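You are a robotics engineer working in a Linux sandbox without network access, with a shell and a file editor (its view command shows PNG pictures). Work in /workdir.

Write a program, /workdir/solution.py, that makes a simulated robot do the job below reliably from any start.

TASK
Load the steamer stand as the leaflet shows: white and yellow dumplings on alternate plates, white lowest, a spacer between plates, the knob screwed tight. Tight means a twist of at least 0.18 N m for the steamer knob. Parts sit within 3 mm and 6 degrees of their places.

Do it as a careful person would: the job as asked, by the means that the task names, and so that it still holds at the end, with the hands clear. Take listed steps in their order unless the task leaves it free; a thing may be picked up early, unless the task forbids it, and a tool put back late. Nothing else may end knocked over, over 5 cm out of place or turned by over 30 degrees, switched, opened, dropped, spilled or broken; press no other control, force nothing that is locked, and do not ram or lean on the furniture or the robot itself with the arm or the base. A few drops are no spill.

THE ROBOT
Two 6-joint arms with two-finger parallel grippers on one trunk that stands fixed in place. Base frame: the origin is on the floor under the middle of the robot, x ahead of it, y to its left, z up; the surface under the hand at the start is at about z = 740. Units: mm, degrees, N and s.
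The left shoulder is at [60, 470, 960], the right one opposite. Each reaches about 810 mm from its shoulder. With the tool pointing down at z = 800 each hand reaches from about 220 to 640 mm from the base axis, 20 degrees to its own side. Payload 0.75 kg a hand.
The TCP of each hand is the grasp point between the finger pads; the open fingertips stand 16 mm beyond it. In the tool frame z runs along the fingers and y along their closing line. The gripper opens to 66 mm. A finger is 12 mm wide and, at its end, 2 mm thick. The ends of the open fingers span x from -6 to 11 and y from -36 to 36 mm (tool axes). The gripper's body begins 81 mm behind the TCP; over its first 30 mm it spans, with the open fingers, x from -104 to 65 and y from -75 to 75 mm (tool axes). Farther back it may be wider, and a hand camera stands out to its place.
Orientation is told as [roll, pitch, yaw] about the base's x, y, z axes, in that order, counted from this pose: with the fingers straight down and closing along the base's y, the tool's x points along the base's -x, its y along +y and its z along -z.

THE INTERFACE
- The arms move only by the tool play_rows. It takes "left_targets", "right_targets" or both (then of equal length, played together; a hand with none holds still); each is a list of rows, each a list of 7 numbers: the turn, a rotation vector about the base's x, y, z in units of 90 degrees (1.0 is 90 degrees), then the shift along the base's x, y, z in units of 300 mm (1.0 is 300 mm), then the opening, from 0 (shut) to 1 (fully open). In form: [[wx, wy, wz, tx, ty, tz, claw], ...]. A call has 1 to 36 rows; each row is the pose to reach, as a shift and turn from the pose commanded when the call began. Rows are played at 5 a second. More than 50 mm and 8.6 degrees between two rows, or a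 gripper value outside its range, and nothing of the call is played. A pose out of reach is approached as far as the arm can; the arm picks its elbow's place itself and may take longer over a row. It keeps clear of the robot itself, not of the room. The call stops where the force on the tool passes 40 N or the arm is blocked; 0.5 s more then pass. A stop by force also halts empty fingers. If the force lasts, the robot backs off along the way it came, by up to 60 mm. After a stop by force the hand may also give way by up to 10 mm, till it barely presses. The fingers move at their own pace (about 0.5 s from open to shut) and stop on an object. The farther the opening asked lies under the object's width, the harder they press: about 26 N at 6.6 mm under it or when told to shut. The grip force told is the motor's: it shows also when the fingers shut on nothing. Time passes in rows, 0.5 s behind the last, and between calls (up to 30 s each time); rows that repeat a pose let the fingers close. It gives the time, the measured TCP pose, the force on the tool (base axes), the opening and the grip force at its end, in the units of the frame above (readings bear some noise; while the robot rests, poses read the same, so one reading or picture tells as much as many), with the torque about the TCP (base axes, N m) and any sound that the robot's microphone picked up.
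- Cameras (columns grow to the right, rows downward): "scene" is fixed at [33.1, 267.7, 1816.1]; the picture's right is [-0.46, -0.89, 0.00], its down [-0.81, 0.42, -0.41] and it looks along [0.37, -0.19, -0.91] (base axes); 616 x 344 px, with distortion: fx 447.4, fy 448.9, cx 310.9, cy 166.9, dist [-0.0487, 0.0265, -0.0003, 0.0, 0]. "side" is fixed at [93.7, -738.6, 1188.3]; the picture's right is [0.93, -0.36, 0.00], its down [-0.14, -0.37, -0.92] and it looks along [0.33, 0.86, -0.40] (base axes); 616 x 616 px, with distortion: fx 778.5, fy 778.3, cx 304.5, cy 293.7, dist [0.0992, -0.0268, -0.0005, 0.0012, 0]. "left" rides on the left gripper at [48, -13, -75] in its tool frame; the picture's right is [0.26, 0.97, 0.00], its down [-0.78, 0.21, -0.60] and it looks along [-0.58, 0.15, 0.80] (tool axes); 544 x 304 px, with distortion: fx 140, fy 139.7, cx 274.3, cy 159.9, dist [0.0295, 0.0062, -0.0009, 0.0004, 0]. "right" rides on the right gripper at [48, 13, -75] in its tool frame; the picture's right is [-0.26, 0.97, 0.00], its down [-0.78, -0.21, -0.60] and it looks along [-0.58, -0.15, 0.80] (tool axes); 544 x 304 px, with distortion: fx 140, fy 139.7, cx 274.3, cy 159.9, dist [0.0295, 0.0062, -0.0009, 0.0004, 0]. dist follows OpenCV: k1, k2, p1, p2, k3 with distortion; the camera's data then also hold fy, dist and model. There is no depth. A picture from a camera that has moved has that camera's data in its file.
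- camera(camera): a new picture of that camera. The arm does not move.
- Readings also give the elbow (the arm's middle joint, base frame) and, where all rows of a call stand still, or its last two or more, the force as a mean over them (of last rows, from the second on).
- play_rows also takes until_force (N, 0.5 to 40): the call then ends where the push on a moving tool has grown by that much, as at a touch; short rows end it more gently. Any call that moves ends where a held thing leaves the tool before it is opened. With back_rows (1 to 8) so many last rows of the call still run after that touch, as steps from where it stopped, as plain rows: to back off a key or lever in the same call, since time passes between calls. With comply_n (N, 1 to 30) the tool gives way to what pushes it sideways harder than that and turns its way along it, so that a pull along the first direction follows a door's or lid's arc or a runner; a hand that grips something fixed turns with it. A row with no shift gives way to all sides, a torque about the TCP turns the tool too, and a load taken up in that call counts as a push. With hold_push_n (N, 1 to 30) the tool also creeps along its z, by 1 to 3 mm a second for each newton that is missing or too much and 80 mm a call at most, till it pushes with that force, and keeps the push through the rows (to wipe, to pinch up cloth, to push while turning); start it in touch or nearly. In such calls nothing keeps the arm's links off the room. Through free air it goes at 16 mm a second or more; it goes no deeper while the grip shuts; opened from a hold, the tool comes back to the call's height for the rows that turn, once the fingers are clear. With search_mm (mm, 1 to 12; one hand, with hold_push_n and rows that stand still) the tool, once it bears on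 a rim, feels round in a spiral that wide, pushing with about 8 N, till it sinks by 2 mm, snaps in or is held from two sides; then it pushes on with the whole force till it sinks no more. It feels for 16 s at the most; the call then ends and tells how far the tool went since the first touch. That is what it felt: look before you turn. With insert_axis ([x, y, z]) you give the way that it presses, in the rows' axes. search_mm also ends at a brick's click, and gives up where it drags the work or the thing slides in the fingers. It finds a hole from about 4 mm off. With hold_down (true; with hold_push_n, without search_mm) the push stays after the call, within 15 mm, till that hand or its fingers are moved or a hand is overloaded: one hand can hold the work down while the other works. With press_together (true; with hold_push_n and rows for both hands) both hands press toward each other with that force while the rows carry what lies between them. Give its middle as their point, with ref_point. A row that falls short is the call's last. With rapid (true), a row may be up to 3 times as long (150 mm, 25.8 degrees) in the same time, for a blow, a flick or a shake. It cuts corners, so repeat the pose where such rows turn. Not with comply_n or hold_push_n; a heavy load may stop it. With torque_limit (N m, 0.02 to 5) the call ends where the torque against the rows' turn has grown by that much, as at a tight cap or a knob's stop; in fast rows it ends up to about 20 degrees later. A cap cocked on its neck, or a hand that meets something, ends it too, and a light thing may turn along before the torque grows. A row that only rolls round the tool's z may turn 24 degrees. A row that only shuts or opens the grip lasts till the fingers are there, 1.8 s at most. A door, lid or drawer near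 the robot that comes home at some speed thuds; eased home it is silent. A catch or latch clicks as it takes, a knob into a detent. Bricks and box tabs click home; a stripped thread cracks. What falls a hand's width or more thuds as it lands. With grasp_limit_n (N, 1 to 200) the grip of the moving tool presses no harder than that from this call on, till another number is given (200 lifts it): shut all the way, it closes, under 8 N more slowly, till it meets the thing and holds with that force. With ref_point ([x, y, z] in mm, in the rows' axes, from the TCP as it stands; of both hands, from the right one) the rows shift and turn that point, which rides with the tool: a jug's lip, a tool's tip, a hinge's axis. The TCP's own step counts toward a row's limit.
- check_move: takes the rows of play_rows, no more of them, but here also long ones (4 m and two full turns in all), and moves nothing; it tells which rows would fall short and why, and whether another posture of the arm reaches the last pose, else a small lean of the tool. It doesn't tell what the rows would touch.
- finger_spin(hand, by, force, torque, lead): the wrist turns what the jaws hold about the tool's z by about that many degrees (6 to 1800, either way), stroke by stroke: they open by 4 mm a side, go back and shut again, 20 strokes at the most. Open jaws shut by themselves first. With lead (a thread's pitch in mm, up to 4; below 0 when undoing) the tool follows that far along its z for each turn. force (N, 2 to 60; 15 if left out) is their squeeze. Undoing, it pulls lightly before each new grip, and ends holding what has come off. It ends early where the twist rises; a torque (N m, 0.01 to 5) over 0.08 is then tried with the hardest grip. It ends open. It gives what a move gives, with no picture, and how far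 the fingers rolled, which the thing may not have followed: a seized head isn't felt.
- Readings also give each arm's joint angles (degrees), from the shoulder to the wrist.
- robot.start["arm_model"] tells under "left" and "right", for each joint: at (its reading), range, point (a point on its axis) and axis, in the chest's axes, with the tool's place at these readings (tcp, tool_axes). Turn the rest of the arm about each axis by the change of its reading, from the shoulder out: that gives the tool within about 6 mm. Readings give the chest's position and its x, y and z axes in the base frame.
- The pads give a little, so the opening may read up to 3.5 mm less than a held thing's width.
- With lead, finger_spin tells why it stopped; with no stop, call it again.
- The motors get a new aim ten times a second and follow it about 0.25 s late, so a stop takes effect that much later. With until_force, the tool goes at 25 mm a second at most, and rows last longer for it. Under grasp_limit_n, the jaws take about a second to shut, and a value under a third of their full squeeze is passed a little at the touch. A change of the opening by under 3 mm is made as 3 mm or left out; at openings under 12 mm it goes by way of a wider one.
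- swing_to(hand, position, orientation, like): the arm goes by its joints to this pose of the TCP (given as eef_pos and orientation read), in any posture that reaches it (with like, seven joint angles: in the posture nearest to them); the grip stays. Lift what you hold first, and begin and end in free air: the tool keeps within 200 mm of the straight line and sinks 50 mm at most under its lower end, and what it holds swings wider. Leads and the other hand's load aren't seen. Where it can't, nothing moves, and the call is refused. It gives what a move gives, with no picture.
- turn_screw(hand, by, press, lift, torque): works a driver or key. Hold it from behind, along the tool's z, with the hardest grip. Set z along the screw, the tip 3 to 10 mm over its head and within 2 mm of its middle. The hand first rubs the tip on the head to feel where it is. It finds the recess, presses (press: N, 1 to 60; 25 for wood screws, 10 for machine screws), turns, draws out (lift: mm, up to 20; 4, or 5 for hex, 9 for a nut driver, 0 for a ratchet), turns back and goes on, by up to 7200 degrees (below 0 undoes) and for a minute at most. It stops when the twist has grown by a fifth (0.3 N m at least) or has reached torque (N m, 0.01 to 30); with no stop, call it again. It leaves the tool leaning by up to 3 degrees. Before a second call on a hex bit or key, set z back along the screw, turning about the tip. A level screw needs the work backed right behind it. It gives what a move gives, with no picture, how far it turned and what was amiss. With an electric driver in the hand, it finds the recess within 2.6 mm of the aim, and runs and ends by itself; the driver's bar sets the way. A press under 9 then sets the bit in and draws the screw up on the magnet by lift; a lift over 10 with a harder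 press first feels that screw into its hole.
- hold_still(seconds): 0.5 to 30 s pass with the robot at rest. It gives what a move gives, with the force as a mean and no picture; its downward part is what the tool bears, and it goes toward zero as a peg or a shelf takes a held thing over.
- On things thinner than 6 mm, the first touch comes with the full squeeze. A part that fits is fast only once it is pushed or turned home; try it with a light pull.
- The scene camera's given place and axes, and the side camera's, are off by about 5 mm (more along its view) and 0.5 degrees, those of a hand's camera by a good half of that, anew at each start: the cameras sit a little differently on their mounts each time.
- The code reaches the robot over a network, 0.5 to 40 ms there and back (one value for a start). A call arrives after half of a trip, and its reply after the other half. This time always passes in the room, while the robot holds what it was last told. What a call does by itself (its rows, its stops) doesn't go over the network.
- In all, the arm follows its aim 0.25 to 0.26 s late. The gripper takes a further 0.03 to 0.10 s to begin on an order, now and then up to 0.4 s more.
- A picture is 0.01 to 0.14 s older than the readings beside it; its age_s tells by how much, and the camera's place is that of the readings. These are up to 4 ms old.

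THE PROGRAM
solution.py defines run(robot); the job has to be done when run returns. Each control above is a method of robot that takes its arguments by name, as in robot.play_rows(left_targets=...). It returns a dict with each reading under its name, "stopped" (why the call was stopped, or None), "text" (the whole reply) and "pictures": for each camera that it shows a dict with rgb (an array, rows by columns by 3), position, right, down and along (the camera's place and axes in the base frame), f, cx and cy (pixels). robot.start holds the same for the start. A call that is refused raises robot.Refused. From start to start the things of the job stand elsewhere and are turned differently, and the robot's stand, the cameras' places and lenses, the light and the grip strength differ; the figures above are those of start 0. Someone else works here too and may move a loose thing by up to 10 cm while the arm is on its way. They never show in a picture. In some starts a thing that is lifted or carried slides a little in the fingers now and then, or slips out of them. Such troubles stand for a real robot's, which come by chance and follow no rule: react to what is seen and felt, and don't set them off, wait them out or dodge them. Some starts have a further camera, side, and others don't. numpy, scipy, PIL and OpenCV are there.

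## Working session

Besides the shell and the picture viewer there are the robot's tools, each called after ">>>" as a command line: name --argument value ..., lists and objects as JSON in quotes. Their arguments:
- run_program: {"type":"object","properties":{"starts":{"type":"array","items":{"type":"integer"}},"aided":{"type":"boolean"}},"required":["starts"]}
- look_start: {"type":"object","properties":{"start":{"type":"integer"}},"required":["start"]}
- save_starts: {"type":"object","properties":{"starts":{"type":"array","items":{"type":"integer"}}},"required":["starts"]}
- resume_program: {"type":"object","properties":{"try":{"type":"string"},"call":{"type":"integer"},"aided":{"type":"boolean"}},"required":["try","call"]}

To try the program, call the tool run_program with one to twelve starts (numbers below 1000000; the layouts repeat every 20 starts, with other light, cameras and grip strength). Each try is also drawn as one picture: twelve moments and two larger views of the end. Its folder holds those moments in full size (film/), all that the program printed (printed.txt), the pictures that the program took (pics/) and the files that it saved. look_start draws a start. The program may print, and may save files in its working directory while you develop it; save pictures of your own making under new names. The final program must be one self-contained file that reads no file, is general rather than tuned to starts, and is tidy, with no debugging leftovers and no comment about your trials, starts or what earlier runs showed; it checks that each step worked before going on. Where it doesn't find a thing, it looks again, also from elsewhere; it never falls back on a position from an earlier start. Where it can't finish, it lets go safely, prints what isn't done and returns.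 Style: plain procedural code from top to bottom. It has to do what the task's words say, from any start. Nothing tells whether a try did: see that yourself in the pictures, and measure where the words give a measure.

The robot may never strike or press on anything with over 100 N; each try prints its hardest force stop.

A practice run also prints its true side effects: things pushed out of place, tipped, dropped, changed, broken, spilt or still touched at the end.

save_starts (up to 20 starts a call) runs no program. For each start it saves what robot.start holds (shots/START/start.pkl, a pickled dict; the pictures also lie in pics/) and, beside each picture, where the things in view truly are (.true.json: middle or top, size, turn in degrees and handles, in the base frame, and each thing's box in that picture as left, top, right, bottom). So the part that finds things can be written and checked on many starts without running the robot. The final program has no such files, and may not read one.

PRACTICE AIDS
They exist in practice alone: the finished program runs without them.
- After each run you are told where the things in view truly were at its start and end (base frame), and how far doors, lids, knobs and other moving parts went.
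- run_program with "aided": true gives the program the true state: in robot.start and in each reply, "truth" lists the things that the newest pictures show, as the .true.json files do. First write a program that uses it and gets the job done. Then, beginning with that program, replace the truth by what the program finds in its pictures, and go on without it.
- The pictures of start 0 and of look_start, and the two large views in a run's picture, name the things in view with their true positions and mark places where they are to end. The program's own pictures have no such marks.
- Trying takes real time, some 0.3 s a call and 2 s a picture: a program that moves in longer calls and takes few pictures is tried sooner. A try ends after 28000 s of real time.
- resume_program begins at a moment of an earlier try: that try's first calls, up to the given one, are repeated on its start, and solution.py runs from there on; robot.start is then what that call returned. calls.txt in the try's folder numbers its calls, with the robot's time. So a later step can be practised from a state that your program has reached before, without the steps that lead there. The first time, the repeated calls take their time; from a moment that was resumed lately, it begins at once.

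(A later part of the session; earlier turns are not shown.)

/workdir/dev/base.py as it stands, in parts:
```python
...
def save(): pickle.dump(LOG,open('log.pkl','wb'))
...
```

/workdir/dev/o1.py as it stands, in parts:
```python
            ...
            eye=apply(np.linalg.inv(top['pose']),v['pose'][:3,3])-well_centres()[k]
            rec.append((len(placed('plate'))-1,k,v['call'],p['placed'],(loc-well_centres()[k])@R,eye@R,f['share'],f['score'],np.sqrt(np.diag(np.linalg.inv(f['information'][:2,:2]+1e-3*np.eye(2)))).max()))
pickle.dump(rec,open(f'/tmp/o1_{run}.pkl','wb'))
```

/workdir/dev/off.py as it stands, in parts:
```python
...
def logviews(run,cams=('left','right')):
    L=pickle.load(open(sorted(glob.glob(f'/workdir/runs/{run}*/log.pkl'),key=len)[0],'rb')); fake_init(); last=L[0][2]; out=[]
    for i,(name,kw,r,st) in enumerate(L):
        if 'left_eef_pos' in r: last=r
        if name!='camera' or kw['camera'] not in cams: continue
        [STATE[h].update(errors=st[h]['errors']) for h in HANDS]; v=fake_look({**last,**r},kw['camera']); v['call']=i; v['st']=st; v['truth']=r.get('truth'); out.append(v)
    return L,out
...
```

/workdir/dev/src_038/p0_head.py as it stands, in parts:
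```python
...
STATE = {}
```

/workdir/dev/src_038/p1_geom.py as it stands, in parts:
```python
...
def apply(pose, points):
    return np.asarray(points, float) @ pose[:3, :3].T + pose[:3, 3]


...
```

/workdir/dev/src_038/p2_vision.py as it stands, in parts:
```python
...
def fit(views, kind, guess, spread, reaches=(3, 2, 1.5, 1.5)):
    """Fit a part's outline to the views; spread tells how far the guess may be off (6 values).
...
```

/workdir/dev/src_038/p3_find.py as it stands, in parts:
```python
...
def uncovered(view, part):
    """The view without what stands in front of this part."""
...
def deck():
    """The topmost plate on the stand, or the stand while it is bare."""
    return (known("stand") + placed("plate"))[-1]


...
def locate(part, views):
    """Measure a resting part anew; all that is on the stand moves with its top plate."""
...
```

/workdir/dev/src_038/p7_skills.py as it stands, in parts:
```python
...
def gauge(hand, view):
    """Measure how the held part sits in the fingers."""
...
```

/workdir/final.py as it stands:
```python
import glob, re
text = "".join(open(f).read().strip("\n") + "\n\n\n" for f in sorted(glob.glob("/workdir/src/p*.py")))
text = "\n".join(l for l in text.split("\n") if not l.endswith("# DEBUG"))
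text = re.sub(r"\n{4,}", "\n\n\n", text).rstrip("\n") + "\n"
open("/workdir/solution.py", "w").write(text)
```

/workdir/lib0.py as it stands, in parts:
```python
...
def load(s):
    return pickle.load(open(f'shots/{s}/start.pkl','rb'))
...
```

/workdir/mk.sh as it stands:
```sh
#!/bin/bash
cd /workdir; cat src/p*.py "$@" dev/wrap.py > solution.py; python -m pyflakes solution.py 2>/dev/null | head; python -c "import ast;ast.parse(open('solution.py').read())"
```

```bash
cd /workdir && python - <<'E'
import pickle,numpy as np
np.set_printoptions(suppress=True,precision=1,linewidth=200)
for s in (80,82,84):
  rec=pickle.load(open(f'/tmp/o1_038_start{s}.pkl','rb'))
  for key in sorted({r[:2] for r in rec if r[0]==3}):
    print(s,key[1],' '.join("%d%s%s"%(r[2],'' if r[3] else '!',r[4][:2]) for r in rec if r[:2]==key and r[6]>0.85 and r[8]<0.3))
E
df -h /workdir | tail -1; ./mk.sh
```

```text
80 0 496![0.1 0. ] 515[ 0.2 -0.1] 534[-0.  -0.1] 563[-0.7 -0.9] 576[-0.6 -0.7] 591[-0.5 -0.9] 604[-0.6 -0.9] 637[-0.7 -0.6] 660[-0.8 -1.1]
80 1 515![-0.8 -0.1]
80 2 534![1.7 0.5] 563[1.8 0.5] 576[1.7 0.6] 591[1.9 0.7] 604[1.8 0.7] 621[1.9 0.9] 637[1.8 0.6] 660[1.9 0.8]
82 0 710![-0.1  0.2] 759[-0.4 -0.6] 774[-0.4 -0.7] 790[-0.5 -0.4] 806[-0.4 -0.6] 819[-0.2 -0.5] 835[-0.3 -0.5] 858[-0.5 -0.4]
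82 1 670![-2.6 -1.2] 675![-2.2 -1.6] 690![ 0.3 -0.9] 728[-0.2 -0.6] 759[-0.9 -0.5] 774[-0.9 -0.3] 790[-0.9 -0.5] 806[-0.9 -0.3] 819[-1.  -0.6] 835[-0.9 -0.4] 858[-0.9 -0.4]
82 2 728![1.2 0.8]
84 0 689![-0.4 -0.1] 725[-0.5 -0. ] 753[-0.  -0.4] 767[-0.  -0.6] 780[ 0.  -0.5] 793[ 0.1 -0.4] 822[-0.1 -0.5] 847[ 0.5 -0.7]
84 1 725![ 0.3 -0.6]
84 2 708![ 0.8 -0.6] 725[ 0.4 -0.8] 753[ 0.9 -0.2] 767[ 0.5 -0.1] 780[ 0.4 -0.2] 793[ 0.7 -0.3] 822[ 0.6 -0.2] 847[0.3 1. ]
/dev/vda        252G  5.1G   77G   7% /
```

>>> run_program --starts '[100,96,92,85,110,93,88,91]' --aided true

```text
start 100: the program ran to its end; ended at 962 s after 656 calls; force stops 0; side effects: none; picture: runs/040_start100/film.png
truly, at the start (base frame, mm): steamer stand middle [384.0, 64.0, 826.0], turned -95.0 degrees; steamer plate middle [266.0, 275.0, 754.0], turned -90.0 degrees; white dumpling middle [351.0, -130.0, 759.0], turned 5.0 degrees; white dumpling middle [330.0, -186.0, 759.0], turned 31.0 degrees; white dumpling middle [308.0, -239.0, 759.0], turned -72.0 degrees; brass spacer middle [286.0, 122.0, 750.0], turned -115.0 degrees; steamer plate middle [457.0, 266.0, 754.0], turned -60.0 degrees; yellow dumpling middle [457.0, -170.0, 759.0], turned -18.0 degrees; yellow dumpling middle [437.0, -223.0, 759.0], turned -177.0 degrees; yellow dumpling middle [417.0, -279.0, 759.0], turned 103.0 degrees; brass spacer middle [272.0, 78.0, 750.0], turned -75.0 degrees; steamer plate middle [258.0, 474.0, 754.0], turned -40.0 degrees; white dumpling middle [404.0, -151.0, 759.0], turned -142.0 degrees; white dumpling middle [383.0, -203.0, 759.0], turned -8.0 degrees; white dumpling middle [363.0, -257.0, 759.0], turned 32.0 degrees; brass spacer middle [308.0, -52.0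, 750.0], turned -90.0 degrees
truly, at the end (base frame, mm): steamer stand middle [382.0, 56.0, 826.0], turned -99.0 degrees; steamer plate middle [382.0, 56.0, 805.0], turned 175.0 degrees; white dumpling middle [386.0, 99.0, 768.0], turned -30.0 degrees; white dumpling middle [343.0, 37.0, 768.0], turned -15.0 degrees; white dumpling middle [416.0, 31.0, 852.0], turned -137.0 degrees; brass spacer middle [382.0, 56.0, 788.0], turned -98.0 degrees; steamer plate middle [382.0, 56.0, 763.0], turned -125.0 degrees; yellow dumpling middle [347.0, 79.0, 810.0], turned 28.0 degrees; yellow dumpling middle [378.0, 12.0, 810.0], turned -122.0 degrees; yellow dumpling middle [349.0, 79.0, 894.0], turned -172.0 degrees; brass spacer middle [382.0, 56.0, 830.0], turned -96.0 degrees; steamer plate middle [382.0, 56.0, 889.0], turned 175.0 degrees; white dumpling middle [417.0, 32.0, 768.0], turned -167.0 degrees; white dumpling middle [387.0, 98.0, 852.0], turned -53.0 degrees; white dumpling middle [343.0, 39.0, 852.0], turned -23.0 degrees; brass spacer middle [382.0, 56.0, 872.0], turned -136.0 degrees
The steamer is loaded and its knob is tight.
calls 657 pics 146 cpu 63

start 96: the program ran to its end; ended at 1097 s after 737 calls; force stops 0; side effects: none; picture: runs/040_start96/film.png
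truly, at the start (base frame, mm): steamer stand middle [419.0, 24.0, 826.0], turned -93.0 degrees; steamer plate middle [266.0, 225.0, 754.0], turned -90.0 degrees; white dumpling middle [309.0, -120.0, 759.0], turned 23.0 degrees; white dumpling middle [307.0, -180.0, 759.0], turned 49.0 degrees; white dumpling middle [303.0, -236.0, 759.0], turned -53.0 degrees; brass spacer middle [265.0, 65.0, 750.0], turned 23.0 degrees; steamer plate middle [454.0, 226.0, 754.0], turned -71.0 degrees; yellow dumpling middle [422.0, -124.0, 759.0], turned 1.0 degrees; yellow dumpling middle [420.0, -181.0, 759.0], turned -159.0 degrees; yellow dumpling middle [419.0, -240.0, 759.0], turned 121.0 degrees; brass spacer middle [316.0, 69.0, 750.0], turned -115.0 degrees; steamer plate middle [266.0, 405.0, 754.0], turned -40.0 degrees; white dumpling middle [366.0, -123.0, 759.0], turned -124.0 degrees; white dumpling middle [363.0, -179.0, 759.0], turned 11.0 degrees; white dumpling middle [360.0, -236.0, 759.0], turned 50.0 degrees; brass spacer middle [222.0, -9.0, 750.0], turned -61.0 degrees
truly, at the end (base frame, mm): steamer stand middle [388.0, 55.0, 826.0], turned -95.0 degrees; steamer plate middle [389.0, 55.0, 805.0], turned -8.0 degrees; white dumpling middle [355.0, 80.0, 768.0], turned 110.0 degrees; white dumpling middle [426.0, 71.0, 852.0], turned 134.0 degrees; white dumpling middle [380.0, 12.0, 852.0], turned 27.0 degrees; brass spacer middle [388.0, 55.0, 872.0], turned -14.0 degrees; steamer plate middle [388.0, 55.0, 763.0], turned -68.0 degrees; yellow dumpling middle [393.0, 98.0, 810.0], turned 27.0 degrees; yellow dumpling middle [348.0, 38.0, 810.0], turned -104.0 degrees; yellow dumpling middle [421.0, 29.0, 894.0], turned -155.0 degrees; brass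 spacer middle [388.0, 55.0, 830.0], turned -132.0 degrees; steamer plate middle [388.0, 55.0, 847.0], turned 172.0 degrees; white dumpling middle [427.0, 72.0, 768.0], turned -140.0 degrees; white dumpling middle [383.0, 11.0, 768.0], turned 55.0 degrees; white dumpling middle [354.0, 82.0, 852.0], turned 136.0 degrees; brass spacer middle [388.0, 55.0, 788.0], turned -56.0 degrees
Mishap: the spacer is not where it should be.
The steamer is loaded and its knob is tight.
calls 738 pics 159 cpu 74

start 92: the program ran to its end; ended at 1155 s after 766 calls; force stops 0; side effects: none; picture: runs/040_start92/film.png
truly, at the start (base frame, mm): steamer stand middle [472.0, 29.0, 826.0], turned -101.0 degrees; steamer plate middle [366.0, 225.0, 754.0], turned -90.0 degrees; white dumpling middle [384.0, -237.0, 759.0], turned 54.0 degrees; white dumpling middle [413.0, -289.0, 759.0], turned 80.0 degrees; white dumpling middle [438.0, -340.0, 759.0], turned -23.0 degrees; brass spacer middle [294.0, 20.0, 750.0], turned -74.0 degrees; steamer plate middle [548.0, 225.0, 754.0], turned -65.0 degrees; yellow dumpling middle [483.0, -183.0, 759.0], turned 31.0 degrees; yellow dumpling middle [511.0, -232.0, 759.0], turned -128.0 degrees; yellow dumpling middle [539.0, -284.0, 759.0], turned 152.0 degrees; brass spacer middle [319.0, 100.0, 750.0], turned 70.0 degrees; steamer plate middle [366.0, 436.0, 754.0], turned -41.0 degrees; white dumpling middle [434.0, -210.0, 759.0], turned -93.0 degrees; white dumpling middle [461.0, -260.0, 759.0], turned 41.0 degrees; white dumpling middle [488.0, -311.0, 759.0], turned 81.0 degrees; brass spacer middle [361.0, 50.0, 750.0], turned -103.0 degrees
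truly, at the end (base frame, mm): steamer stand middle [420.0, -80.0, 826.0], turned -100.0 degrees; steamer plate middle [420.0, -80.0, 805.0], turned -13.0 degrees; white dumpling middle [388.0, -50.0, 768.0], turned 103.0 degrees; white dumpling middle [461.0, -70.0, 852.0], turned 147.0 degrees; white dumpling middle [408.0, -121.0, 852.0], turned 56.0 degrees; brass spacer middle [420.0, -80.0, 788.0], turned -76.0 degrees; steamer plate middle [420.0, -80.0, 763.0], turned -73.0 degrees; yellow dumpling middle [428.0, -40.0, 810.0], turned -88.0 degrees; yellow dumpling middle [379.0, -92.0, 810.0], turned -115.0 degrees; yellow dumpling middle [448.0, -110.0, 894.0], turned 179.0 degrees; brass spacer middle [420.0, -80.0, 872.0], turned 107.0 degrees; steamer plate middle [420.0, -80.0, 889.0], turned 103.0 degrees; white dumpling middle [461.0, -66.0, 768.0], turned -85.0 degrees; white dumpling middle [410.0, -121.0, 768.0], turned 30.0 degrees; white dumpling middle [389.0, -50.0, 852.0], turned 131.0 degrees; brass spacer middle [420.0, -80.0, 830.0], turned -70.0 degrees
Mishap: the stand has been moved.
The steamer is loaded and its knob is tight.
calls 767 pics 172 cpu 68

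start 85: the program ran to its end; ended at 1143 s after 796 calls; force stops 0; side effects: none; picture: runs/040_start85/film.png
truly, at the start (base frame, mm): steamer stand middle [520.0, 22.0, 826.0], turned -86.0 degrees; steamer plate middle [366.0, 225.0, 754.0], turned -90.0 degrees; white dumpling middle [379.0, -214.0, 759.0], turned 23.0 degrees; white dumpling middle [376.0, -273.0, 759.0], turned 49.0 degrees; white dumpling middle [372.0, -330.0, 759.0], turned -54.0 degrees; brass spacer middle [397.0, 38.0, 750.0], turned -69.0 degrees; steamer plate middle [561.0, 222.0, 754.0], turned -75.0 degrees; yellow dumpling middle [492.0, -219.0, 759.0], turned 0.0 degrees; yellow dumpling middle [489.0, -275.0, 759.0], turned -159.0 degrees; yellow dumpling middle [487.0, -334.0, 759.0], turned 121.0 degrees; brass spacer middle [414.0, 94.0, 750.0], turned -77.0 degrees; steamer plate middle [366.0, 405.0, 754.0], turned -40.0 degrees; white dumpling middle [435.0, -217.0, 759.0], turned -124.0 degrees; white dumpling middle [432.0, -273.0, 759.0], turned 10.0 degrees; white dumpling middle [429.0, -330.0, 759.0], turned 50.0 degrees; brass spacer middle [329.0, 57.0, 750.0], turned -82.0 degrees
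truly, at the end (base frame, mm): steamer stand middle [415.0, -74.0, 826.0], turned -93.0 degrees; steamer plate middle [415.0, -74.0, 847.0], turned 167.0 degrees; white dumpling middle [383.0, -47.0, 768.0], turned 74.0 degrees; white dumpling middle [457.0, -63.0, 852.0], turned 117.0 degrees; white dumpling middle [383.0, -45.0, 852.0], turned 36.0 degrees; brass spacer middle [415.0, -74.0, 788.0], turned -86.0 degrees; steamer plate middle [415.0, -74.0, 805.0], turned -132.0 degrees; yellow dumpling middle [424.0, -34.0, 810.0], turned 4.0 degrees; yellow dumpling middle [374.0, -88.0, 810.0], turned -134.0 degrees; yellow dumpling middle [448.0, -104.0, 894.0], turned 160.0 degrees; brass spacer middle [415.0, -74.0, 872.0], turned -118.0 degrees; steamer plate middle [415.0, -74.0, 763.0], turned 168.0 degrees; white dumpling middle [455.0, -61.0, 768.0], turned -114.0 degrees; white dumpling middle [406.0, -116.0, 768.0], turned -20.0 degrees; white dumpling middle [404.0, -116.0, 852.0], turned 120.0 degrees; brass spacer middle [415.0, -74.0, 830.0], turned -66.0 degrees
The steamer is loaded and its knob is tight.
calls 797 pics 174 cpu 67

start 110: the program ran to its end; ended at 1202 s after 824 calls; force stops 0; side effects: none; picture: runs/040_start110/film.png
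truly, at the start (base frame, mm): steamer stand middle [572.0, 57.0, 826.0], turned -89.0 degrees; steamer plate middle [416.0, 275.0, 754.0], turned -90.0 degrees; white dumpling middle [498.0, -119.0, 759.0], turned 15.0 degrees; white dumpling middle [487.0, -178.0, 759.0], turned 41.0 degrees; white dumpling middle [475.0, -234.0, 759.0], turned -61.0 degrees; brass spacer middle [339.0, 162.0, 750.0], turned -101.0 degrees; steamer plate middle [605.0, 241.0, 754.0], turned -66.0 degrees; yellow dumpling middle [609.0, -140.0, 759.0], turned -7.0 degrees; yellow dumpling middle [599.0, -196.0, 759.0], turned -167.0 degrees; yellow dumpling middle [589.0, -254.0, 759.0], turned 113.0 degrees; brass spacer middle [441.0, 122.0, 750.0], turned -91.0 degrees; steamer plate middle [413.0, 476.0, 754.0], turned -38.0 degrees; white dumpling middle [553.0, -130.0, 759.0], turned -132.0 degrees; white dumpling middle [542.0, -186.0, 759.0], turned 2.0 degrees; white dumpling middle [532.0, -242.0, 759.0], turned 42.0 degrees; brass spacer middle [368.0, 96.0, 750.0], turned -101.0 degrees
truly, at the end (base frame, mm): steamer stand middle [379.0, -51.0, 826.0], turned -89.0 degrees; steamer plate middle [379.0, -51.0, 763.0], turned 172.0 degrees; white dumpling middle [417.0, -35.0, 768.0], turned 53.0 degrees; white dumpling middle [346.0, -26.0, 768.0], turned 72.0 degrees; white dumpling middle [374.0, -95.0, 768.0], turned -23.0 degrees; brass spacer middle [380.0, -52.0, 872.0], turned -62.0 degrees; steamer plate middle [380.0, -51.0, 847.0], turned -68.0 degrees; yellow dumpling middle [412.0, -78.0, 810.0], turned 23.0 degrees; yellow dumpling middle [387.0, -9.0, 810.0], turned -176.0 degrees; yellow dumpling middle [339.0, -67.0, 810.0], turned 131.0 degrees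; brass spacer middle [379.0, -51.0, 830.0], turned -132.0 degrees; steamer plate middle [379.0, -51.0, 805.0], turned -129.0 degrees; white dumpling middle [418.0, -34.0, 852.0], turned -114.0 degrees; white dumpling middle [345.0, -27.0, 852.0], turned 17.0 degrees; white dumpling middle [373.0, -93.0, 852.0], turned 71.0 degrees; brass spacer middle [380.0, -51.0, 788.0], turned -154.0 degrees
Mishap: the yellow dumpling is not where it should be.
The steamer is loaded and its knob is tight.
calls 825 pics 179 cpu 74

start 93: the program ran to its end; ended at 1204 s after 868 calls; force stops 0; side effects: none; picture: runs/040_start93/film.png
truly, at the start (base frame, mm): steamer stand middle [530.0, -54.0, 826.0], turned 43.0 degrees; steamer plate middle [407.0, 166.0, 754.0], turned -84.0 degrees; white dumpling middle [430.0, -237.0, 759.0], turned 13.0 degrees; white dumpling middle [418.0, -296.0, 759.0], turned 39.0 degrees; white dumpling middle [405.0, -351.0, 759.0], turned -63.0 degrees; brass spacer middle [341.0, 41.0, 750.0], turned -58.0 degrees; steamer plate middle [622.0, 159.0, 754.0], turned -65.0 degrees; yellow dumpling middle [541.0, -260.0, 759.0], turned -9.0 degrees; yellow dumpling middle [530.0, -316.0, 759.0], turned -168.0 degrees; yellow dumpling middle [518.0, -374.0, 759.0], turned 111.0 degrees; brass spacer middle [408.0, -14.0, 750.0], turned -70.0 degrees; steamer plate middle [405.0, 355.0, 754.0], turned -40.0 degrees; white dumpling middle [486.0, -250.0, 759.0], turned -133.0 degrees; white dumpling middle [474.0, -305.0, 759.0], turned 1.0 degrees; white dumpling middle [461.0, -361.0, 759.0], turned 41.0 degrees; brass spacer middle [338.0, -53.0, 750.0], turned -92.0 degrees
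truly, at the end (base frame, mm): steamer stand middle [432.0, -103.0, 826.0], turned 43.0 degrees; steamer plate middle [432.0, -104.0, 847.0], turned -155.0 degrees; white dumpling middle [457.0, -69.0, 768.0], turned 11.0 degrees; white dumpling middle [389.0, -98.0, 768.0], turned 88.0 degrees; white dumpling middle [449.0, -142.0, 852.0], turned -124.0 degrees; brass spacer middle [432.0, -104.0, 872.0], turned -59.0 degrees; steamer plate middle [432.0, -104.0, 889.0], turned -99.0 degrees; yellow dumpling middle [472.0, -110.0, 810.0], turned 9.0 degrees; yellow dumpling middle [404.0, -139.0, 810.0], turned -140.0 degrees; yellow dumpling middle [416.0, -66.0, 894.0], turned 165.0 degrees; brass spacer middle [432.0, -104.0, 830.0], turned -102.0 degrees; steamer plate middle [432.0, -103.0, 763.0], turned -156.0 degrees; white dumpling middle [448.0, -143.0, 768.0], turned -145.0 degrees; white dumpling middle [454.0, -71.0, 852.0], turned -69.0 degrees; white dumpling middle [390.0, -101.0, 852.0], turned 103.0 degrees; brass spacer middle [432.0, -103.0, 788.0], turned -71.0 degrees
The steamer is loaded and its knob is tight.
calls 869 pics 181 cpu 67

start 88: the program ran to its end; ended at 1142 s after 816 calls; force stops 0; side effects: none; picture: runs/040_start88/film.png
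truly, at the start (base frame, mm): steamer stand middle [524.0, -31.0, 826.0], turned -75.0 degrees; steamer plate middle [416.0, 175.0, 754.0], turned -90.0 degrees; white dumpling middle [503.0, -198.0, 759.0], turned 6.0 degrees; white dumpling middle [483.0, -254.0, 759.0], turned 32.0 degrees; white dumpling middle [462.0, -307.0, 759.0], turned -71.0 degrees; brass spacer middle [328.0, -49.0, 750.0], turned -83.0 degrees; steamer plate middle [598.0, 175.0, 754.0], turned -65.0 degrees; yellow dumpling middle [610.0, -235.0, 759.0], turned -17.0 degrees; yellow dumpling middle [591.0, -289.0, 759.0], turned -176.0 degrees; yellow dumpling middle [572.0, -345.0, 759.0], turned 104.0 degrees; brass spacer middle [416.0, -67.0, 750.0], turned -79.0 degrees; steamer plate middle [414.0, 360.0, 754.0], turned -36.0 degrees; white dumpling middle [556.0, -217.0, 759.0], turned -141.0 degrees; white dumpling middle [537.0, -270.0, 759.0], turned -7.0 degrees; white dumpling middle [517.0, -324.0, 759.0], turned 33.0 degrees; brass spacer middle [398.0, 30.0, 750.0], turned 103.0 degrees
truly, at the end (base frame, mm): steamer stand middle [423.0, -86.0, 826.0], turned -75.0 degrees; steamer plate middle [423.0, -85.0, 763.0], turned -148.0 degrees; white dumpling middle [445.0, -121.0, 768.0], turned 12.0 degrees; white dumpling middle [443.0, -48.0, 768.0], turned 40.0 degrees; white dumpling middle [445.0, -122.0, 852.0], turned -125.0 degrees; brass spacer middle [423.0, -86.0, 788.0], turned -66.0 degrees; steamer plate middle [423.0, -85.0, 889.0], turned -90.0 degrees; yellow dumpling middle [466.0, -84.0, 810.0], turned 23.0 degrees; yellow dumpling middle [401.0, -48.0, 810.0], turned -142.0 degrees; yellow dumpling middle [401.0, -123.0, 810.0], turned 133.0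 degrees; brass spacer middle [423.0, -85.0, 872.0], turned -68.0 degrees; steamer plate middle [423.0, -85.0, 805.0], turned -90.0 degrees; white dumpling middle [380.0, -86.0, 768.0], turned -132.0 degrees; white dumpling middle [443.0, -48.0, 852.0], turned -8.0 degrees; white dumpling middle [379.0, -85.0, 852.0], turned 65.0 degrees; brass spacer middle [423.0, -85.0, 830.0], turned 84.0 degrees
The steamer is loaded and its knob is tight.
calls 817 pics 182 cpu 66

start 91: the program ran to its end; ended at 1010 s after 687 calls; force stops 0; side effects: none; picture: runs/040_start91/film.png
truly, at the start (base frame, mm): steamer stand middle [503.0, -145.0, 826.0], turned -86.0 degrees; steamer plate middle [366.0, 75.0, 754.0], turned -90.0 degrees; white dumpling middle [343.0, -408.0, 759.0], turned 48.0 degrees; white dumpling middle [366.0, -463.0, 759.0], turned 74.0 degrees; white dumpling middle [387.0, -516.0, 759.0], turned -28.0 degrees; brass spacer middle [301.0, -42.0, 750.0], turned -150.0 degrees; steamer plate middle [593.0, 59.0, 754.0], turned -82.0 degrees; yellow dumpling middle [447.0, -364.0, 759.0], turned 26.0 degrees; yellow dumpling middle [469.0, -416.0, 759.0], turned -134.0 degrees; yellow dumpling middle [493.0, -470.0, 759.0], turned 146.0 degrees; brass spacer middle [428.0, -34.0, 750.0], turned -73.0 degrees; steamer plate middle [362.0, 267.0, 754.0], turned -40.0 degrees; white dumpling middle [395.0, -386.0, 759.0], turned -99.0 degrees; white dumpling middle [416.0, -439.0, 759.0], turned 36.0 degrees; white dumpling middle [438.0, -492.0, 759.0], turned 75.0 degrees; brass spacer middle [330.0, -170.0, 750.0], turned -3.0 degrees
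truly, at the end (base frame, mm): steamer stand middle [439.0, -108.0, 826.0], turned -90.0 degrees; steamer plate middle [439.0, -108.0, 763.0], turned -131.0 degrees; white dumpling middle [470.0, -136.0, 768.0], turned -13.0 degrees; white dumpling middle [448.0, -66.0, 852.0], turned 11.0 degrees; white dumpling middle [399.0, -121.0, 852.0], turned 72.0 degrees; brass spacer middle [440.0, -107.0, 830.0], turned -179.0 degrees; steamer plate middle [439.0, -108.0, 889.0], turned -73.0 degrees; yellow dumpling middle [408.0, -80.0, 810.0], turned 96.0 degrees; yellow dumpling middle [480.0, -96.0, 894.0], turned -56.0 degrees; yellow dumpling middle [430.0, -148.0, 894.0], turned -156.0 degrees; brass spacer middle [440.0, -108.0, 872.0], turned -54.0 degrees; steamer plate middle [439.0, -107.0, 805.0], turned 168.0 degrees; white dumpling middle [448.0, -66.0, 768.0], turned -30.0 degrees; white dumpling middle [399.0, -122.0, 768.0], turned 105.0 degrees; white dumpling middle [471.0, -137.0, 852.0], turned -7.0 degrees; brass spacer middle [439.0, -107.0, 788.0], turned -35.0 degrees
The steamer is loaded and its knob is tight.
calls 688 pics 147 cpu 60
```

```bash
cd /workdir && python final.py && cat > dev/o2.py <<'E'
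"""truth series of each seated dumpling relative to its plate"""
import sys,pickle,numpy as np
run=sys.argv[1]
L=pickle.load(open(f'/workdir/runs/{run}/log.pkl','rb'))
rec=[];names={}
for i,(name,kw,r,st) in enumerate(L):
    T=r.get('truth')
    if name!='camera' or not T: continue
    if isinstance(T,dict): T=T.get('things',T)
    for t in T: names[t['name']]=t
    P=[t for t in T if t['name']=='steamer plate']
    for d in T:
        if 'dumpling' not in d['name']: continue
        for p in P:
            e=np.subtract(d['centre'],p['centre'])
            if abs(e[2]-5)<=1 and 35<np.hypot(*e[:2])<51 and p['centre'][2]>760:
                a=np.radians(p['yaw']+90+120*np.arange(3)); W=43*np.c_[np.cos(a),np.sin(a)]
                k=np.linalg.norm(e[:2]-W,axis=1).argmin(); x=e[:2]-W[k]
                held=any(st[h]['holds'] and st[h]['holds']['kind'] in('white','yellow') for h in('left','right'))
                rec.append((round((p['centre'][2]-763)/42),k,i,np.array([x@[np.cos(a[k]),np.sin(a[k])],x@[-np.sin(a[k]),np.cos(a[k])]]),np.degrees(a[k])%360,d['tilt'],p['tilt'],tuple(p['centre'][:2])+(p['yaw'],)))
pickle.dump(rec,open(f'/tmp/o2_{run}.pkl','wb'))
if len(sys.argv)>2: print(len(T)); [print(v) for k,v in names.items() if 'knob' in k or 'dumpl' in k]
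E
sed -i "s/rec.append((len(placed('plate'))-1,k,v\['call'\]/rec.append((len(placed('plate'))-1,(bearing(top['pose'][:3,0])+120*k)%360,v['call']/" dev/o1.py
python dev/o2.py 040_start100 v; for s in 96 92 85 110 93 88 91; do python dev/o2.py 040_start$s; done; for s in 100 96 92 85 110 93 88 91; do echo 040_start$s; done | xargs -P2 -n1 python dev/o1.py
```

```text
16
{'name': 'white dumpling', 'centre': [343.0, 39.0, 852.0], 'size': [34.0, 33.0, 31.0], 'yaw': -23.0, 'tilt': 0, 'foot_top_z': [837.0, 868.0]}
{'name': 'yellow dumpling', 'centre': [349.0, 79.0, 894.0], 'size': [34.0, 33.0, 31.0], 'yaw': -172.0, 'tilt': 0, 'foot_top_z': [879.0, 910.0]}
```

```bash
cd /workdir && cat > dev/o3.py <<'E'
import pickle,numpy as np,sys
np.set_printoptions(suppress=True,precision=1,linewidth=200)
rows=[]
for s in (100,96,92,85,110,93,88,91):
    M=pickle.load(open(f'/tmp/o1_040_start{s}.pkl','rb')); T=pickle.load(open(f'/tmp/o2_040_start{s}.pkl','rb'))
    for key in sorted({r[:2] for r in T}):
        t=[r for r in T if r[:2]==key]
        ang={r[2]:r[4] for r in t}
        m=[r for r in M if r[0]==key[0] and r[2] in ang and abs((r[1]-ang[r[2]]+180)%360-180)<30]
        acc=[r for r in m if not r[3]]
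        if not acc: continue
        acc=acc[-1]
        t=[r for r in t if r[2]>=acc[2]]
        uniq=list({(r[7],tuple(r[3].round(2))):r for r in t}.values())
        early=np.mean([r[3] for r in uniq[:max(1,len(uniq)//3)]],0); late=np.mean([r[3] for r in uniq[-max(1,len(uniq)//5):]],0)
        rows.append((s,key[0],len(uniq),*acc[4][:2],*early,*late,*acc[5],*t[-1][3],*t[0][3]))
A=np.array(rows); np.save('/tmp/A.npy',A)
np.set_printoptions(precision=2)
for l in range(4):
    B=A[A[:,1]==l]
    print(l,len(B),'n uniq %.0f'%B[:,2].mean(),'meas',B[:,3:5].mean(0),B[:,3:5].std(0),'early-meas',(B[:,5:7]-B[:,3:5]).mean(0),(B[:,5:7]-B[:,3:5]).std(0),'late-early',(B[:,7:9]-B[:,5:7]).mean(0),(B[:,7:9]-B[:,5:7]).std(0))
print(np.sort(np.hypot(A[:,7],A[:,8]))[::-1][:20])
np.set_printoptions(precision=1)
for r in A[np.argsort(-np.hypot(A[:,7],A[:,8]))[:12]]: print(r[:3],'meas',r[3:5],'early',r[5:7],'late',r[7:9],'eye',r[9:12])
e=A[:,9:11]/np.linalg.norm(A[:,9:11],axis=1)[:,None]; d=A[:,5:7]-A[:,3:5]
for l in range(4): print(l,'along eye %.2f across %.2f'%((d*e).sum(1)[A[:,1]==l].mean(),(d[:,1]*e[:,0]-d[:,0]*e[:,1])[A[:,1]==l].mean()))
E
python dev/o3.py
```

```text
0 24 n uniq 6 meas [-0.24  0.32] [0.73 0.59] early-meas [-0.11 -0.21] [0.36 0.47] late-early [-0.06  0.18] [0.49 0.53]
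1 15 n uniq 7 meas [0.06 0.46] [0.83 0.74] early-meas [-0.01 -0.17] [0.39 0.39] late-early [-0.15  0.09] [0.45 0.47]
2 12 n uniq 7 meas [-0.16 -0.12] [0.72 1.09] early-meas [ 0.01 -0.16] [0.39 0.47] late-early [-0.49  0.14] [0.71 0.57]
3 5 n uniq 8 meas [-0.67 -0.27] [0.51 0.6 ] early-meas [-0.04  0.11] [0.26 0.33] late-early [-0.66 -0.04] [0.42 0.87]
[3.39 2.78 2.41 2.37 2.14 1.91 1.91 1.87 1.83 1.8  1.79 1.77 1.72 1.68 1.65 1.63 1.59 1.59 1.59 1.56]
[93.  2. 11.] meas [-0.9  0.8] early [-1.3  1.3] late [-3.3  0.6] eye [ -0.9 -11.5 165.3]
[100.   3.   7.] meas [-1.7  0.5] early [-1.6  0.2] late [-2.8  0.1] eye [ -2.2  26.5 161.2]
[110.   2.   3.] meas [-0.8  1.6] early [-0.6  1.9] late [-2.   1.4] eye [ -5.2   8.9 157.2]
[92.  1. 10.] meas [-1.6  0.5] early [-1.9  1.1] late [-2.2  0.8] eye [-12.3  27.  160.8]
[93.  3. 13.] meas [-0.4 -0. ] early [-0.5 -0.1] late [-1.6  1.4] eye [ -8.8   3.6 161.7]
[110.   0.   4.] meas [-1.2  0.8] early [-1.4  1.3] late [-1.4  1.3] eye [-12.6  -7.5 154. ]
[96.  0.  9.] meas [-1.3  0.5] early [-0.9  0.7] late [-1.4  1.3] eye [-13.1   6.4 157.7]
[92.  3.  7.] meas [-0.6 -0.5] early [-0.9 -0.4] late [-1.3 -1.4] eye [  3.2  17.9 162.8]
[88.  1.  5.] meas [1.4 0.8] early [ 0.9 -0.1] late [1.8 0.4] eye [  6.5  17.  155.7]
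[85.  2.  5.] meas [-0.  -1.7] early [ 0.4 -1.8] late [ 0.4 -1.8] eye [-13.  -15.2 160.3]
[96.  2.  8.] meas [ 1.2 -1.2] early [ 0.1 -2.1] late [ 0.5 -1.7] eye [ 15.7   4.3 160.5]
[85.  0.  3.] meas [-0.7  1.2] early [-0.5  0.6] late [-1.2  1.3] eye [-14.1   9.6 161.5]
0 along eye -0.36 across -0.07
1 along eye -0.26 across 0.05
2 along eye -0.34 across 0.01
3 along eye -0.19 across 0.06
```

```bash
cd /workdir && python - <<'E'
import pickle,numpy as np
np.set_printoptions(suppress=True,precision=1,linewidth=200)
for s,ls in ((93,(2,3)),(100,(3,)),(110,(2,))):
    T=pickle.load(open(f'/tmp/o2_040_start{s}.pkl','rb'))
    for key in sorted({r[:2] for r in T if r[0] in ls}):
        out=[];last=None
        for r in T:
            if r[:2]==key and (r[7],tuple(r[3]))!=last:
                last=(r[7],tuple(r[3])); out.append("%d%s"%(r[2],r[3])+('t%d'%r[6] if r[6] else '')); a=r[4]
        print(s,key[0],'%.0f'%a,' '.join(out))
E
grep -n -E "== take|stagger|knob on" runs/040_start93/trace.txt | tail -16 | cut -c1-60 | tr '\n' ';'; grep -E "screwed" runs/040_start93/trace.txt | tail -22 | cut -c3-
```

```text
93 2 295 562[ 0.4 -2.3] 592[-0.1 -1.7] 747[ 0.4 -1.5] 750[-0.5 -1.1] 756[-0.5 -1.1] 788[-0.5 -0.3] 801[-0.9 -1.2] 817[-0.5 -1.1] 834[-1.  -0.5] 857[-1.4 -0.7]
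93 2 55 541[-1.7  1.3] 592[-0.8  1.2] 747[-1.3  1.3] 750[-1.   2.6] 756[-1.3  1.3] 772[-2.7  1.6] 788[-2.8  0.8] 801[-4.2  1. ] 817[-3.3  0.9] 834[-3.3  0.2] 857[-3.3  0.9]
93 2 175 584[-0.1  3. ] 602[-1.   1.2] 747[-1.   0.5] 750[0.  0.5] 756[-1.   0.5] 772[-1.   1.5] 788[-0.8  0.4] 801[0.1 1.5] 817[-0.9  0.7] 834[-1.   0.9] 857[-1.   1.7]
93 3 111 690[-0.  -0.2] 709[-0.5 -1.1] 718[-1.   0.3] 726[-0.5  0.4] 747[-0.1  0.6] 750[-1.   0.3] 756[-1.9  1.4] 772[-0.5  1.2] 788[-1.2  0.8] 801[-2.2  1.1] 817[-1.8  1.3] 834[-1.4  1.5] 857[-1.8  1.3]
100 3 145 496[-1.8  0.7] 536[-1.3 -0.2] 539[-2.2  0. ] 545[-1.8 -0. ] 558[-2.7  0.2] 620[-1.3  0.5] 646[-2.8  0.1]
110 2 24 498[-0.1  0.6] 519[-1.  1.] 528[0.5 0.8] 539[-1.   1.7] 706[-0.1  0.6]
110 2 144 519[-2.   1.4] 539[-1.2 -2.3] 555[-0.6  1.9] 706[-1.2  2. ] 712[-2.   1.4] 810[-1.2  2. ]
110 2 264 574[-0.6 -0.8] 706[-0.7 -0.6]
167:== take yellow 439 right head -10 tilt 20;178:== take plate 465 left head 30 tilt 47;190:== take spacer 497 right head 10 tilt 20;202:== take white 523 right head 130 tilt 30;212:== take white 542 right head 150 tilt 30;222:== take white 563 right head -70 tilt 30;232:== take white 585 right head -0 tilt 20;243:== take plate 608 left head -10 tilt 47;254:stagger 10.59277796059132;255:== take plate 634 right head 10 tilt 30;260:== take yellow 647 right head -30 tilt 30;270:== take yellow 670 right head -50 tilt 30;280:== take yellow 691 right head -30 tilt 20;290:== take yellow 710 right head -0 tilt 20;300:== take knob 727 right head -80 tilt 0;306:  knob on [-0.51 -0.77 -0.21] [-0.18 -0.12 30.59];screwed 1347 0.02 -0.02 [ 433.61 -102.15  932.18] [15.2, 15.4, 12.5] 26.4
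screwed 1452 0.04 -0.00 [ 433.73 -102.83  931.94] [6.4, 7.2, 5.1] 26.4
screwed 1476 0.05 0.01 [ 433.14 -103.24  932.03] [5.6, 5.0, 3.6] 26.4
screwed 1500 0.06 0.02 [ 433.14 -103.44  931.83] [7.9, 7.3, 8.6] 26.4
screwed 1524 0.04 -0.00 [ 432.74 -103.45  931.83] [0.2, 0.7, 2.1] 26.4
screwed 1548 0.04 -0.00 [ 432.64 -103.55  931.43] [-3.4, -3.2, -0.9] 26.4
screwed 1572 0.07 0.03 [ 432.83 -102.46  933.7 ] [2.9, 2.6, 11.6] 26.4
screwed 1596 0.04 -0.01 [ 432.93 -102.35  933.62] [8.9, 8.2, 16.6] 26.4
screwed 1620 0.05 0.01 [ 432.73 -102.35  933.52] [-3.0, -2.7, 7.3] 26.4
screwed 1644 0.05 0.00 [ 432.93 -102.24  933.42] [-1.7, -2.8, 8.2] 26.4
screwed 1668 0.02 -0.02 [ 432.93 -102.25  933.32] [-8.4, -9.6, 4.9] 26.4
screwed 1692 0.06 0.02 [ 433.13 -102.25  933.32] [-8.5, -9.3, 3.3] 26.4
screwed 1716 0.09 0.05 [ 433.03 -102.35  933.32] [-3.5, -5.3, 6.6] 26.4
screwed 1740 0.07 0.03 [ 433.23 -102.36  933.22] [2.2, 2.2, 9.9] 26.4
screwed 1764 0.05 0.01 [ 433.33 -102.56  933.11] [6.0, 5.3, 11.8] 26.4
screwed 1788 0.08 0.04 [ 433.23 -102.66  933.  ] [6.7, 6.1, 10.3] 26.4
screwed 1812 0.09 0.04 [ 433.32 -102.76  932.79] [12.6, 10.1, 15.8] 26.4
screwed 1836 0.10 0.06 [ 433.12 -102.77  932.79] [3.8, 1.8, 8.7] 26.4
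screwed 1859 0.16 0.12 [ 432.82 -102.77  932.59] [10.0, 9.7, 15.9] 26.4
screwed 1867 0.23 0.19 [ 431.94 -102.65  934.41] [6.9, 6.3, 15.5] 26.4
screwed 1875 0.30 0.26 [ 431.84 -102.45  934.41] [1.1, 1.6, 13.7] 26.4
screwed 1883 0.40 0.35 [ 431.84 -102.35  934.42] [8.3, 6.2, 16.5] 26.4
```

```bash
cd /workdir && cat src/p4_motion.py | sed -n '1,128p'; cat > dev/o4.py <<'E'
import glob,re,numpy as np,sys
np.set_printoptions(suppress=True,precision=2,linewidth=200)
num=lambda s:[float(x) for x in re.findall(r'-?\d+\.?\d*',s)]
rows=[]
for f in [f for p in sys.argv[1:] for f in sorted(glob.glob(f'/workdir/runs/{p}*/trace.txt'))]:
    prev=None
    for l in open(f):
        if l.startswith('== take'): head,tilt=num(l)[-2:]; z=None; g=[]
        elif l.startswith('  locate') and 'head' in dir() and z is None: z=num(l)[3]
        elif l.startswith('  gauge'): g.append(num(l)[1:4])
        elif l.startswith('  set down'): sd=num(l)
        elif l.startswith('  off by'):
            o=num(l); again=z>750 and prev is not None
            rows.append((head,tilt,again,*sd[:3],*o[:2],*(prev if again else (0,0)),*np.sum(g,0))); prev=o[:2]
A=np.array(rows); h=np.radians(A[:,0]); u=np.c_[np.cos(h),np.sin(h)]; w=np.c_[-u[:,1],u[:,0]]
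def loc(x): return np.c_[(x*u).sum(1),(x*w).sum(1)]
O=loc(A[:,6:8]); S=loc(A[:,3:5]); P=loc(A[:,8:10])
for name,m in (('first',A[:,2]==0),('again',A[:,2]==1)):
    print(name,m.sum(),'off',O[m].mean(0),O[m].std(0),'miss',S[m].mean(0),S[m].std(0),'z',A[m,5].mean().round(2),A[m,5].std().round(2),'off-miss',(O-S)[m].std(0),'share<1.3,1.8',(np.hypot(*O[m].T)<1.3).mean().round(2),(np.hypot(*O[m].T)<1.8).mean().round(2))
    for k in (0,1):
        X=np.c_[np.ones(len(A)),S[:,k],A[:,5],(A[:,1]-30)/10,P[:,k],A[:,10:13]][m]; c=np.linalg.lstsq(X,O[m,k],rcond=None)[0]
        print('   ',k,'[1,miss,z,tilt,prev,gauge xyz]',c,'rest %.2f'%(O[m,k]-X@c).std())
E
python dev/o4.py 038 040
```

```text
# ------------------------------------------------------------------ motion

def note(reply):
    for hand in HANDS:
        axes = Rotation.from_euler("xyz", reply[hand + "_orientation"], degrees=True).as_matrix()
        STATE[hand]["joints"] = inverse(hand, frame(reply[hand + "_eef_pos"], axes @ about(1, 180)))
        STATE[hand]["width"] = reply[hand + "_grip_width"]
        STATE[hand]["push"] = reply[hand + "_contact_force"][2]
    return reply


def commanded(hand, joints, slack, load):
    """The pose to command for these joint angles: it leads them by the sag and the friction.

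    Slack runs from -1 to 1 and tells for each joint which way it moved last.
    """
    load = np.asarray(load, float)
    forearm = about(1, joints[..., 1] + joints[..., 2] - 90) @ about(0, joints[..., 3])
    lever = (0.79 + 0.28 * load[..., None]) * (forearm @ about(1, joints[..., 4]))[..., 0]
    torques = np.zeros(joints.shape)
    torques[..., 3:5] = np.einsum("...i,...ij->...j", np.cross(UP, lever), forearm[..., :2])
    torques[..., 2] = lever[..., 0] + (3.87 + 0.42 * load) * forearm[..., 0, 0]
    torques[..., 1] = torques[..., 2] + (6.58 + 0.43 * load) * toward(joints[..., 1] - 78.75)[..., 0]
    return forward(hand, joints - SAG * torques + slack * (DEAD_BAND + BAND_GROWTH * abs(torques)))


def play(hand, path, **options):
    """Play a path of joint angles, one row each."""
    arm = STATE[hand]
    for first in range(0, len(path), 36):
        piece = np.vstack([arm["expected"], path[first:first + 36]])
        poses, slack = commands_along(hand, piece)
        rows = np.c_[turn_vector(poses[1:, :3, :3] @ poses[0, :3, :3].T) / 90,
                     (poses[1:, :3, 3] - poses[0, :3, 3]) / 300,
                     np.full(len(piece) - 1, arm["opening"] / FULL_OPENING)]
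        reply = note(STATE["robot"].play_rows(**{hand + "_targets": rows.tolist()}, **options))
        arm.update(expected=piece[-1], slack=slack, borne=arm["load"])
        if reply["stopped"]:
            arm.update(expected=arm["joints"], slack=np.zeros(6))
        part = arm["holds"]
        if part:
            part["pose"] = tool_pose(hand) @ arm["grip"]
            if arm["width"] < 0.55 * GRIP_WIDTH[part["kind"]]:
                arm.update(holds=None, load=0.0)
                forget(part)
                raise RuntimeError(f"the {NAME[part['kind']]} slipped out of the fingers")
        require(not reply["stopped"], reply["stopped"])
    return reply


def commands_along(hand, path):
    slack = [STATE[hand]["slack"]]
    for step in np.diff(path, axis=0):
        slack.append(np.clip(slack[-1] + step / 0.04, -1, 1))
    loads = np.linspace(STATE[hand]["borne"], STATE[hand]["load"], len(path))
    return commanded(hand, path, np.array(slack), loads), slack[-1]


def follow(hand, route, pace, free=True):
    """Ease along a route of joint angles; pace is the longest step of a row.

    In free air, what the arm falls short by is made good in its next move.
    """
    arm = STATE[hand]
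    for count in range(2, 300):
        steps = np.minimum(np.arange(count) + 0.5, 1.5)
        shares = np.cumsum(np.r_[0, np.minimum(steps, steps[::-1])])
        path = np.stack([np.interp(shares / shares[-1], np.linspace(0, 1, len(route)), joint)
                         for joint in np.transpose(route)], 1)
        poses = commands_along(hand, path)[0]
        turns = length(turn_vector(poses[1:, :3, :3] @ poses[:-1, :3, :3].transpose(0, 2, 1)))
        shifts = length(np.diff(poses[:, :3, 3], axis=0))
        strides = length(np.diff(forward(hand, path)[:, :3, 3], axis=0))
        if strides.max() < pace and shifts.max() < 49 and turns.max() < 8.4:
            break
    play(hand, np.vstack([path[1:], path[-1]]))
    if free:
        miss = length(tool_pose(hand)[:3, 3] - tool_pose(hand, arm["expected"])[:3, 3])
        arm["expected"] = arm["expected"] + np.clip(miss / 4, 0.4, 0.9) * (arm["joints"] - arm["expected"])


def glide(hand, pose, pace=18, free=True):
    """Move the tool straight to this pose. Gives by how much it stands off it."""
    route = joints_for(hand, straight(tool_pose(hand, STATE[hand]["expected"]), pose))
    route = np.unwrap(np.vstack([STATE[hand]["expected"], route]), period=360, axis=0)
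    route[1:] = np.clip(route[1:], JOINT_LOW - 3, JOINT_HIGH + 3)
    follow(hand, route, pace, free)
    return tool_pose(hand)[:3, 3] - pose[:3, 3]


def descend(hand, pose, heights, tolerance=1.3, leeway=0.0):
    """Come down on a pose in stages, each of which corrects the one before. Heights may be off by the leeway."""
    for height in heights:
        aim = height
        for _ in range(4):
            offset = glide(hand, shifted(pose, aim * UP)) + aim * UP
            aim = np.clip(offset[2], height - leeway, height + leeway)
            miss = length((offset - aim * UP) * [1, 1, 0.6]) - 0.15 * (height - heights[-1])
            require(STATE[hand]["push"] < HELD_UP or miss < tolerance, "the hand is held up on its way down")
            if miss < tolerance:
                break
        require(miss < 4, "the hand does not get where it should")


def roll(hand, angle):
    """Turn the tool about its own axis, clockwise as it looks. Gives the twist against it."""
    for share in np.full(int(abs(angle) / 165) + 1, angle / (int(abs(angle) / 165) + 1)):
        steps = np.linspace(0, share, int(abs(share) / 22) + 3)[1:]
        reply = play(hand, STATE[hand]["expected"] - SIDE[hand] * np.outer(steps, np.eye(6)[5]))
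    return -forward(hand, STATE[hand]["joints"])[:3, 2] @ reply[hand + "_ft_torque"]


def set_opening(hand, opening, rows=2, **options):
    STATE[hand]["opening"] = float(np.clip(opening, 0, FULL_OPENING))
    play(hand, np.tile(STATE[hand]["expected"], (rows, 1)), **options)


def begin(robot):
    STATE.clear()
    STATE.update(robot=robot, parts=[], far=FIRST_REACH, searches=0, failed=[], twists=[], screwed=0.0)
    for hand in HANDS:
        STATE[hand] = {"errors": np.zeros(18), "mounts": [], "slack": np.zeros(6), "holds": None,
                       "opening": FULL_OPENING, "load": 0.0, "borne": 0.0}
    note(robot.start)
    for hand in HANDS:
        STATE[hand]["expected"] = STATE[hand]["joints"]
first 240 off [ 0.24 -0.33] [0.83 1.14] miss [0.02 0.1 ] [0.57 0.75] z 0.37 0.78 off-miss [0.68 0.96] share<1.3,1.8 0.59 0.82
    0 [1,miss,z,tilt,prev,gauge xyz] [ 0.25  0.87 -0.01 -0.11  0.   -0.34 -0.2  -0.06] rest 0.62
    1 [1,miss,z,tilt,prev,gauge xyz] [-0.33  0.85 -0.08  0.21  0.    0.02  0.47 -0.11] rest 0.90
again 55 off [-0.13 -0.78] [0.84 0.98] miss [ 0.04 -0.03] [0.6  0.55] z 0.37 0.67 off-miss [0.53 1.11] share<1.3,1.8 0.51 0.76
    0 [1,miss,z,tilt,prev,gauge xyz] [-0.08  1.07  0.13  0.43 -0.07 -0.1  -0.13 -0.07] rest 0.43
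    1 [1,miss,z,tilt,prev,gauge xyz] [-0.12  0.42  0.09  0.62  0.3  -0.07  0.19 -0.26] rest 0.70
```

```bash
cd /workdir && cat > dev/o5.py <<'E'
import sys,re; exec(open('/workdir/dev/off.py').read())
import copy, io, contextlib
run=sys.argv[1]
num=lambda s:[float(x) for x in re.findall(r'-?\d+\.?\d*',s)]
ev=[]
for l in open(f'/workdir/runs/{run}/trace.txt'):
    if l.startswith('== take'): head,tilt=num(l)[-2:]
    elif l.startswith('  gauge'): call=int(num(l)[0])
    elif l.startswith('  set down'): sd=num(l)
    elif l.startswith('  off by'): ev.append((call,head,tilt,sd,num(l)))
L,V=logviews(run); V={v['call']:v for v in V}; rec=[]
for call,head,tilt,sd,off in ev:
    v=V[call]; full=copy.deepcopy(v['st']['full']); STATE.update(full); hand=v['hand']
    with contextlib.redirect_stdout(io.StringIO()):
        gauge(hand,v); top=deck()
        if not locate(top,[v]): continue
    D=STATE[hand]['holds']['pose'][:3,3]+13*STATE[hand]['holds']['pose'][:3,2]
    u=uncovered(v,top)
    f0=fit([u],'plate',top['pose'],[4,4,.3,0,0,8],(2,1.5,1.5)); f1=fit([u],'plate',top['pose'],[4,4,3,2,2,8],(2,1.5,1.5))
    d=f0['pose'][:3,:3]@(apply(np.linalg.inv(f1['pose']),D)-apply(np.linalg.inv(f0['pose']),D))
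    rec.append((head,tilt,*sd[:3],*off[:2],*d,*f1['pose'][:2,2]))
np.save(f'/tmp/o5_{run}.npy',rec)
E
ls runs | grep -E "^0(38|40)" | xargs -P2 -n1 python dev/o5.py; cat > dev/o6.py <<'E'
import numpy as np,glob
np.set_printoptions(suppress=True,precision=2,linewidth=200)
As=[np.load(f) for f in sorted(glob.glob('/tmp/o5_*.npy'))]
A=np.vstack(As); h=np.radians(A[:,0]); u=np.c_[np.cos(h),np.sin(h)]; w=np.c_[-u[:,1],u[:,0]]
loc=lambda x: np.c_[(x*u).sum(1),(x*w).sum(1)]
R=loc(A[:,5:7]-A[:,2:4]); D=loc(A[:,7:9])
print(len(A),'rest',R.mean(0),R.std(0),'pred',D.mean(0),D.std(0),'after',(R-D).mean(0),(R-D).std(0),'tilt',np.degrees(loc(A[:,10:12])).mean(0),np.degrees(loc(A[:,10:12])).std(0),'dz',A[:,9].mean(),A[:,9].std())
for k in (0,1): print(np.polyfit(D[:,k],R[:,k],1))
i=np.cumsum([0]+[len(a) for a in As]); print('per run',np.array([(R-D)[a:b].mean(0) for a,b in zip(i,i[1:])]).T)
E
python dev/o6.py
```

```text
295 rest [ 0.15 -0.49] [0.67 1.  ] pred [0.05 0.04] [0.43 0.4 ] after [ 0.1  -0.52] [0.8  1.12] tilt [-0.11 -0.06] [0.43 0.37] dz 0.6641559752969485 0.4140951409436532
[-0.01  0.15]
[-0.34 -0.48]
per run [[-0.02 -0.09  0.05  0.14  0.21  0.36 -0.14  0.22  0.12 -0.31  0.49  0.15  0.19 -0.01  0.19  0.28  0.14 -0.17  0.02  0.08]
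 [-0.89 -0.94 -0.17 -0.07 -0.99 -0.41 -0.78 -0.59 -0.6  -0.84 -0.37  0.29  0.1  -0.73 -0.49 -0.77 -0.04 -0.06 -1.14 -0.45]]
```

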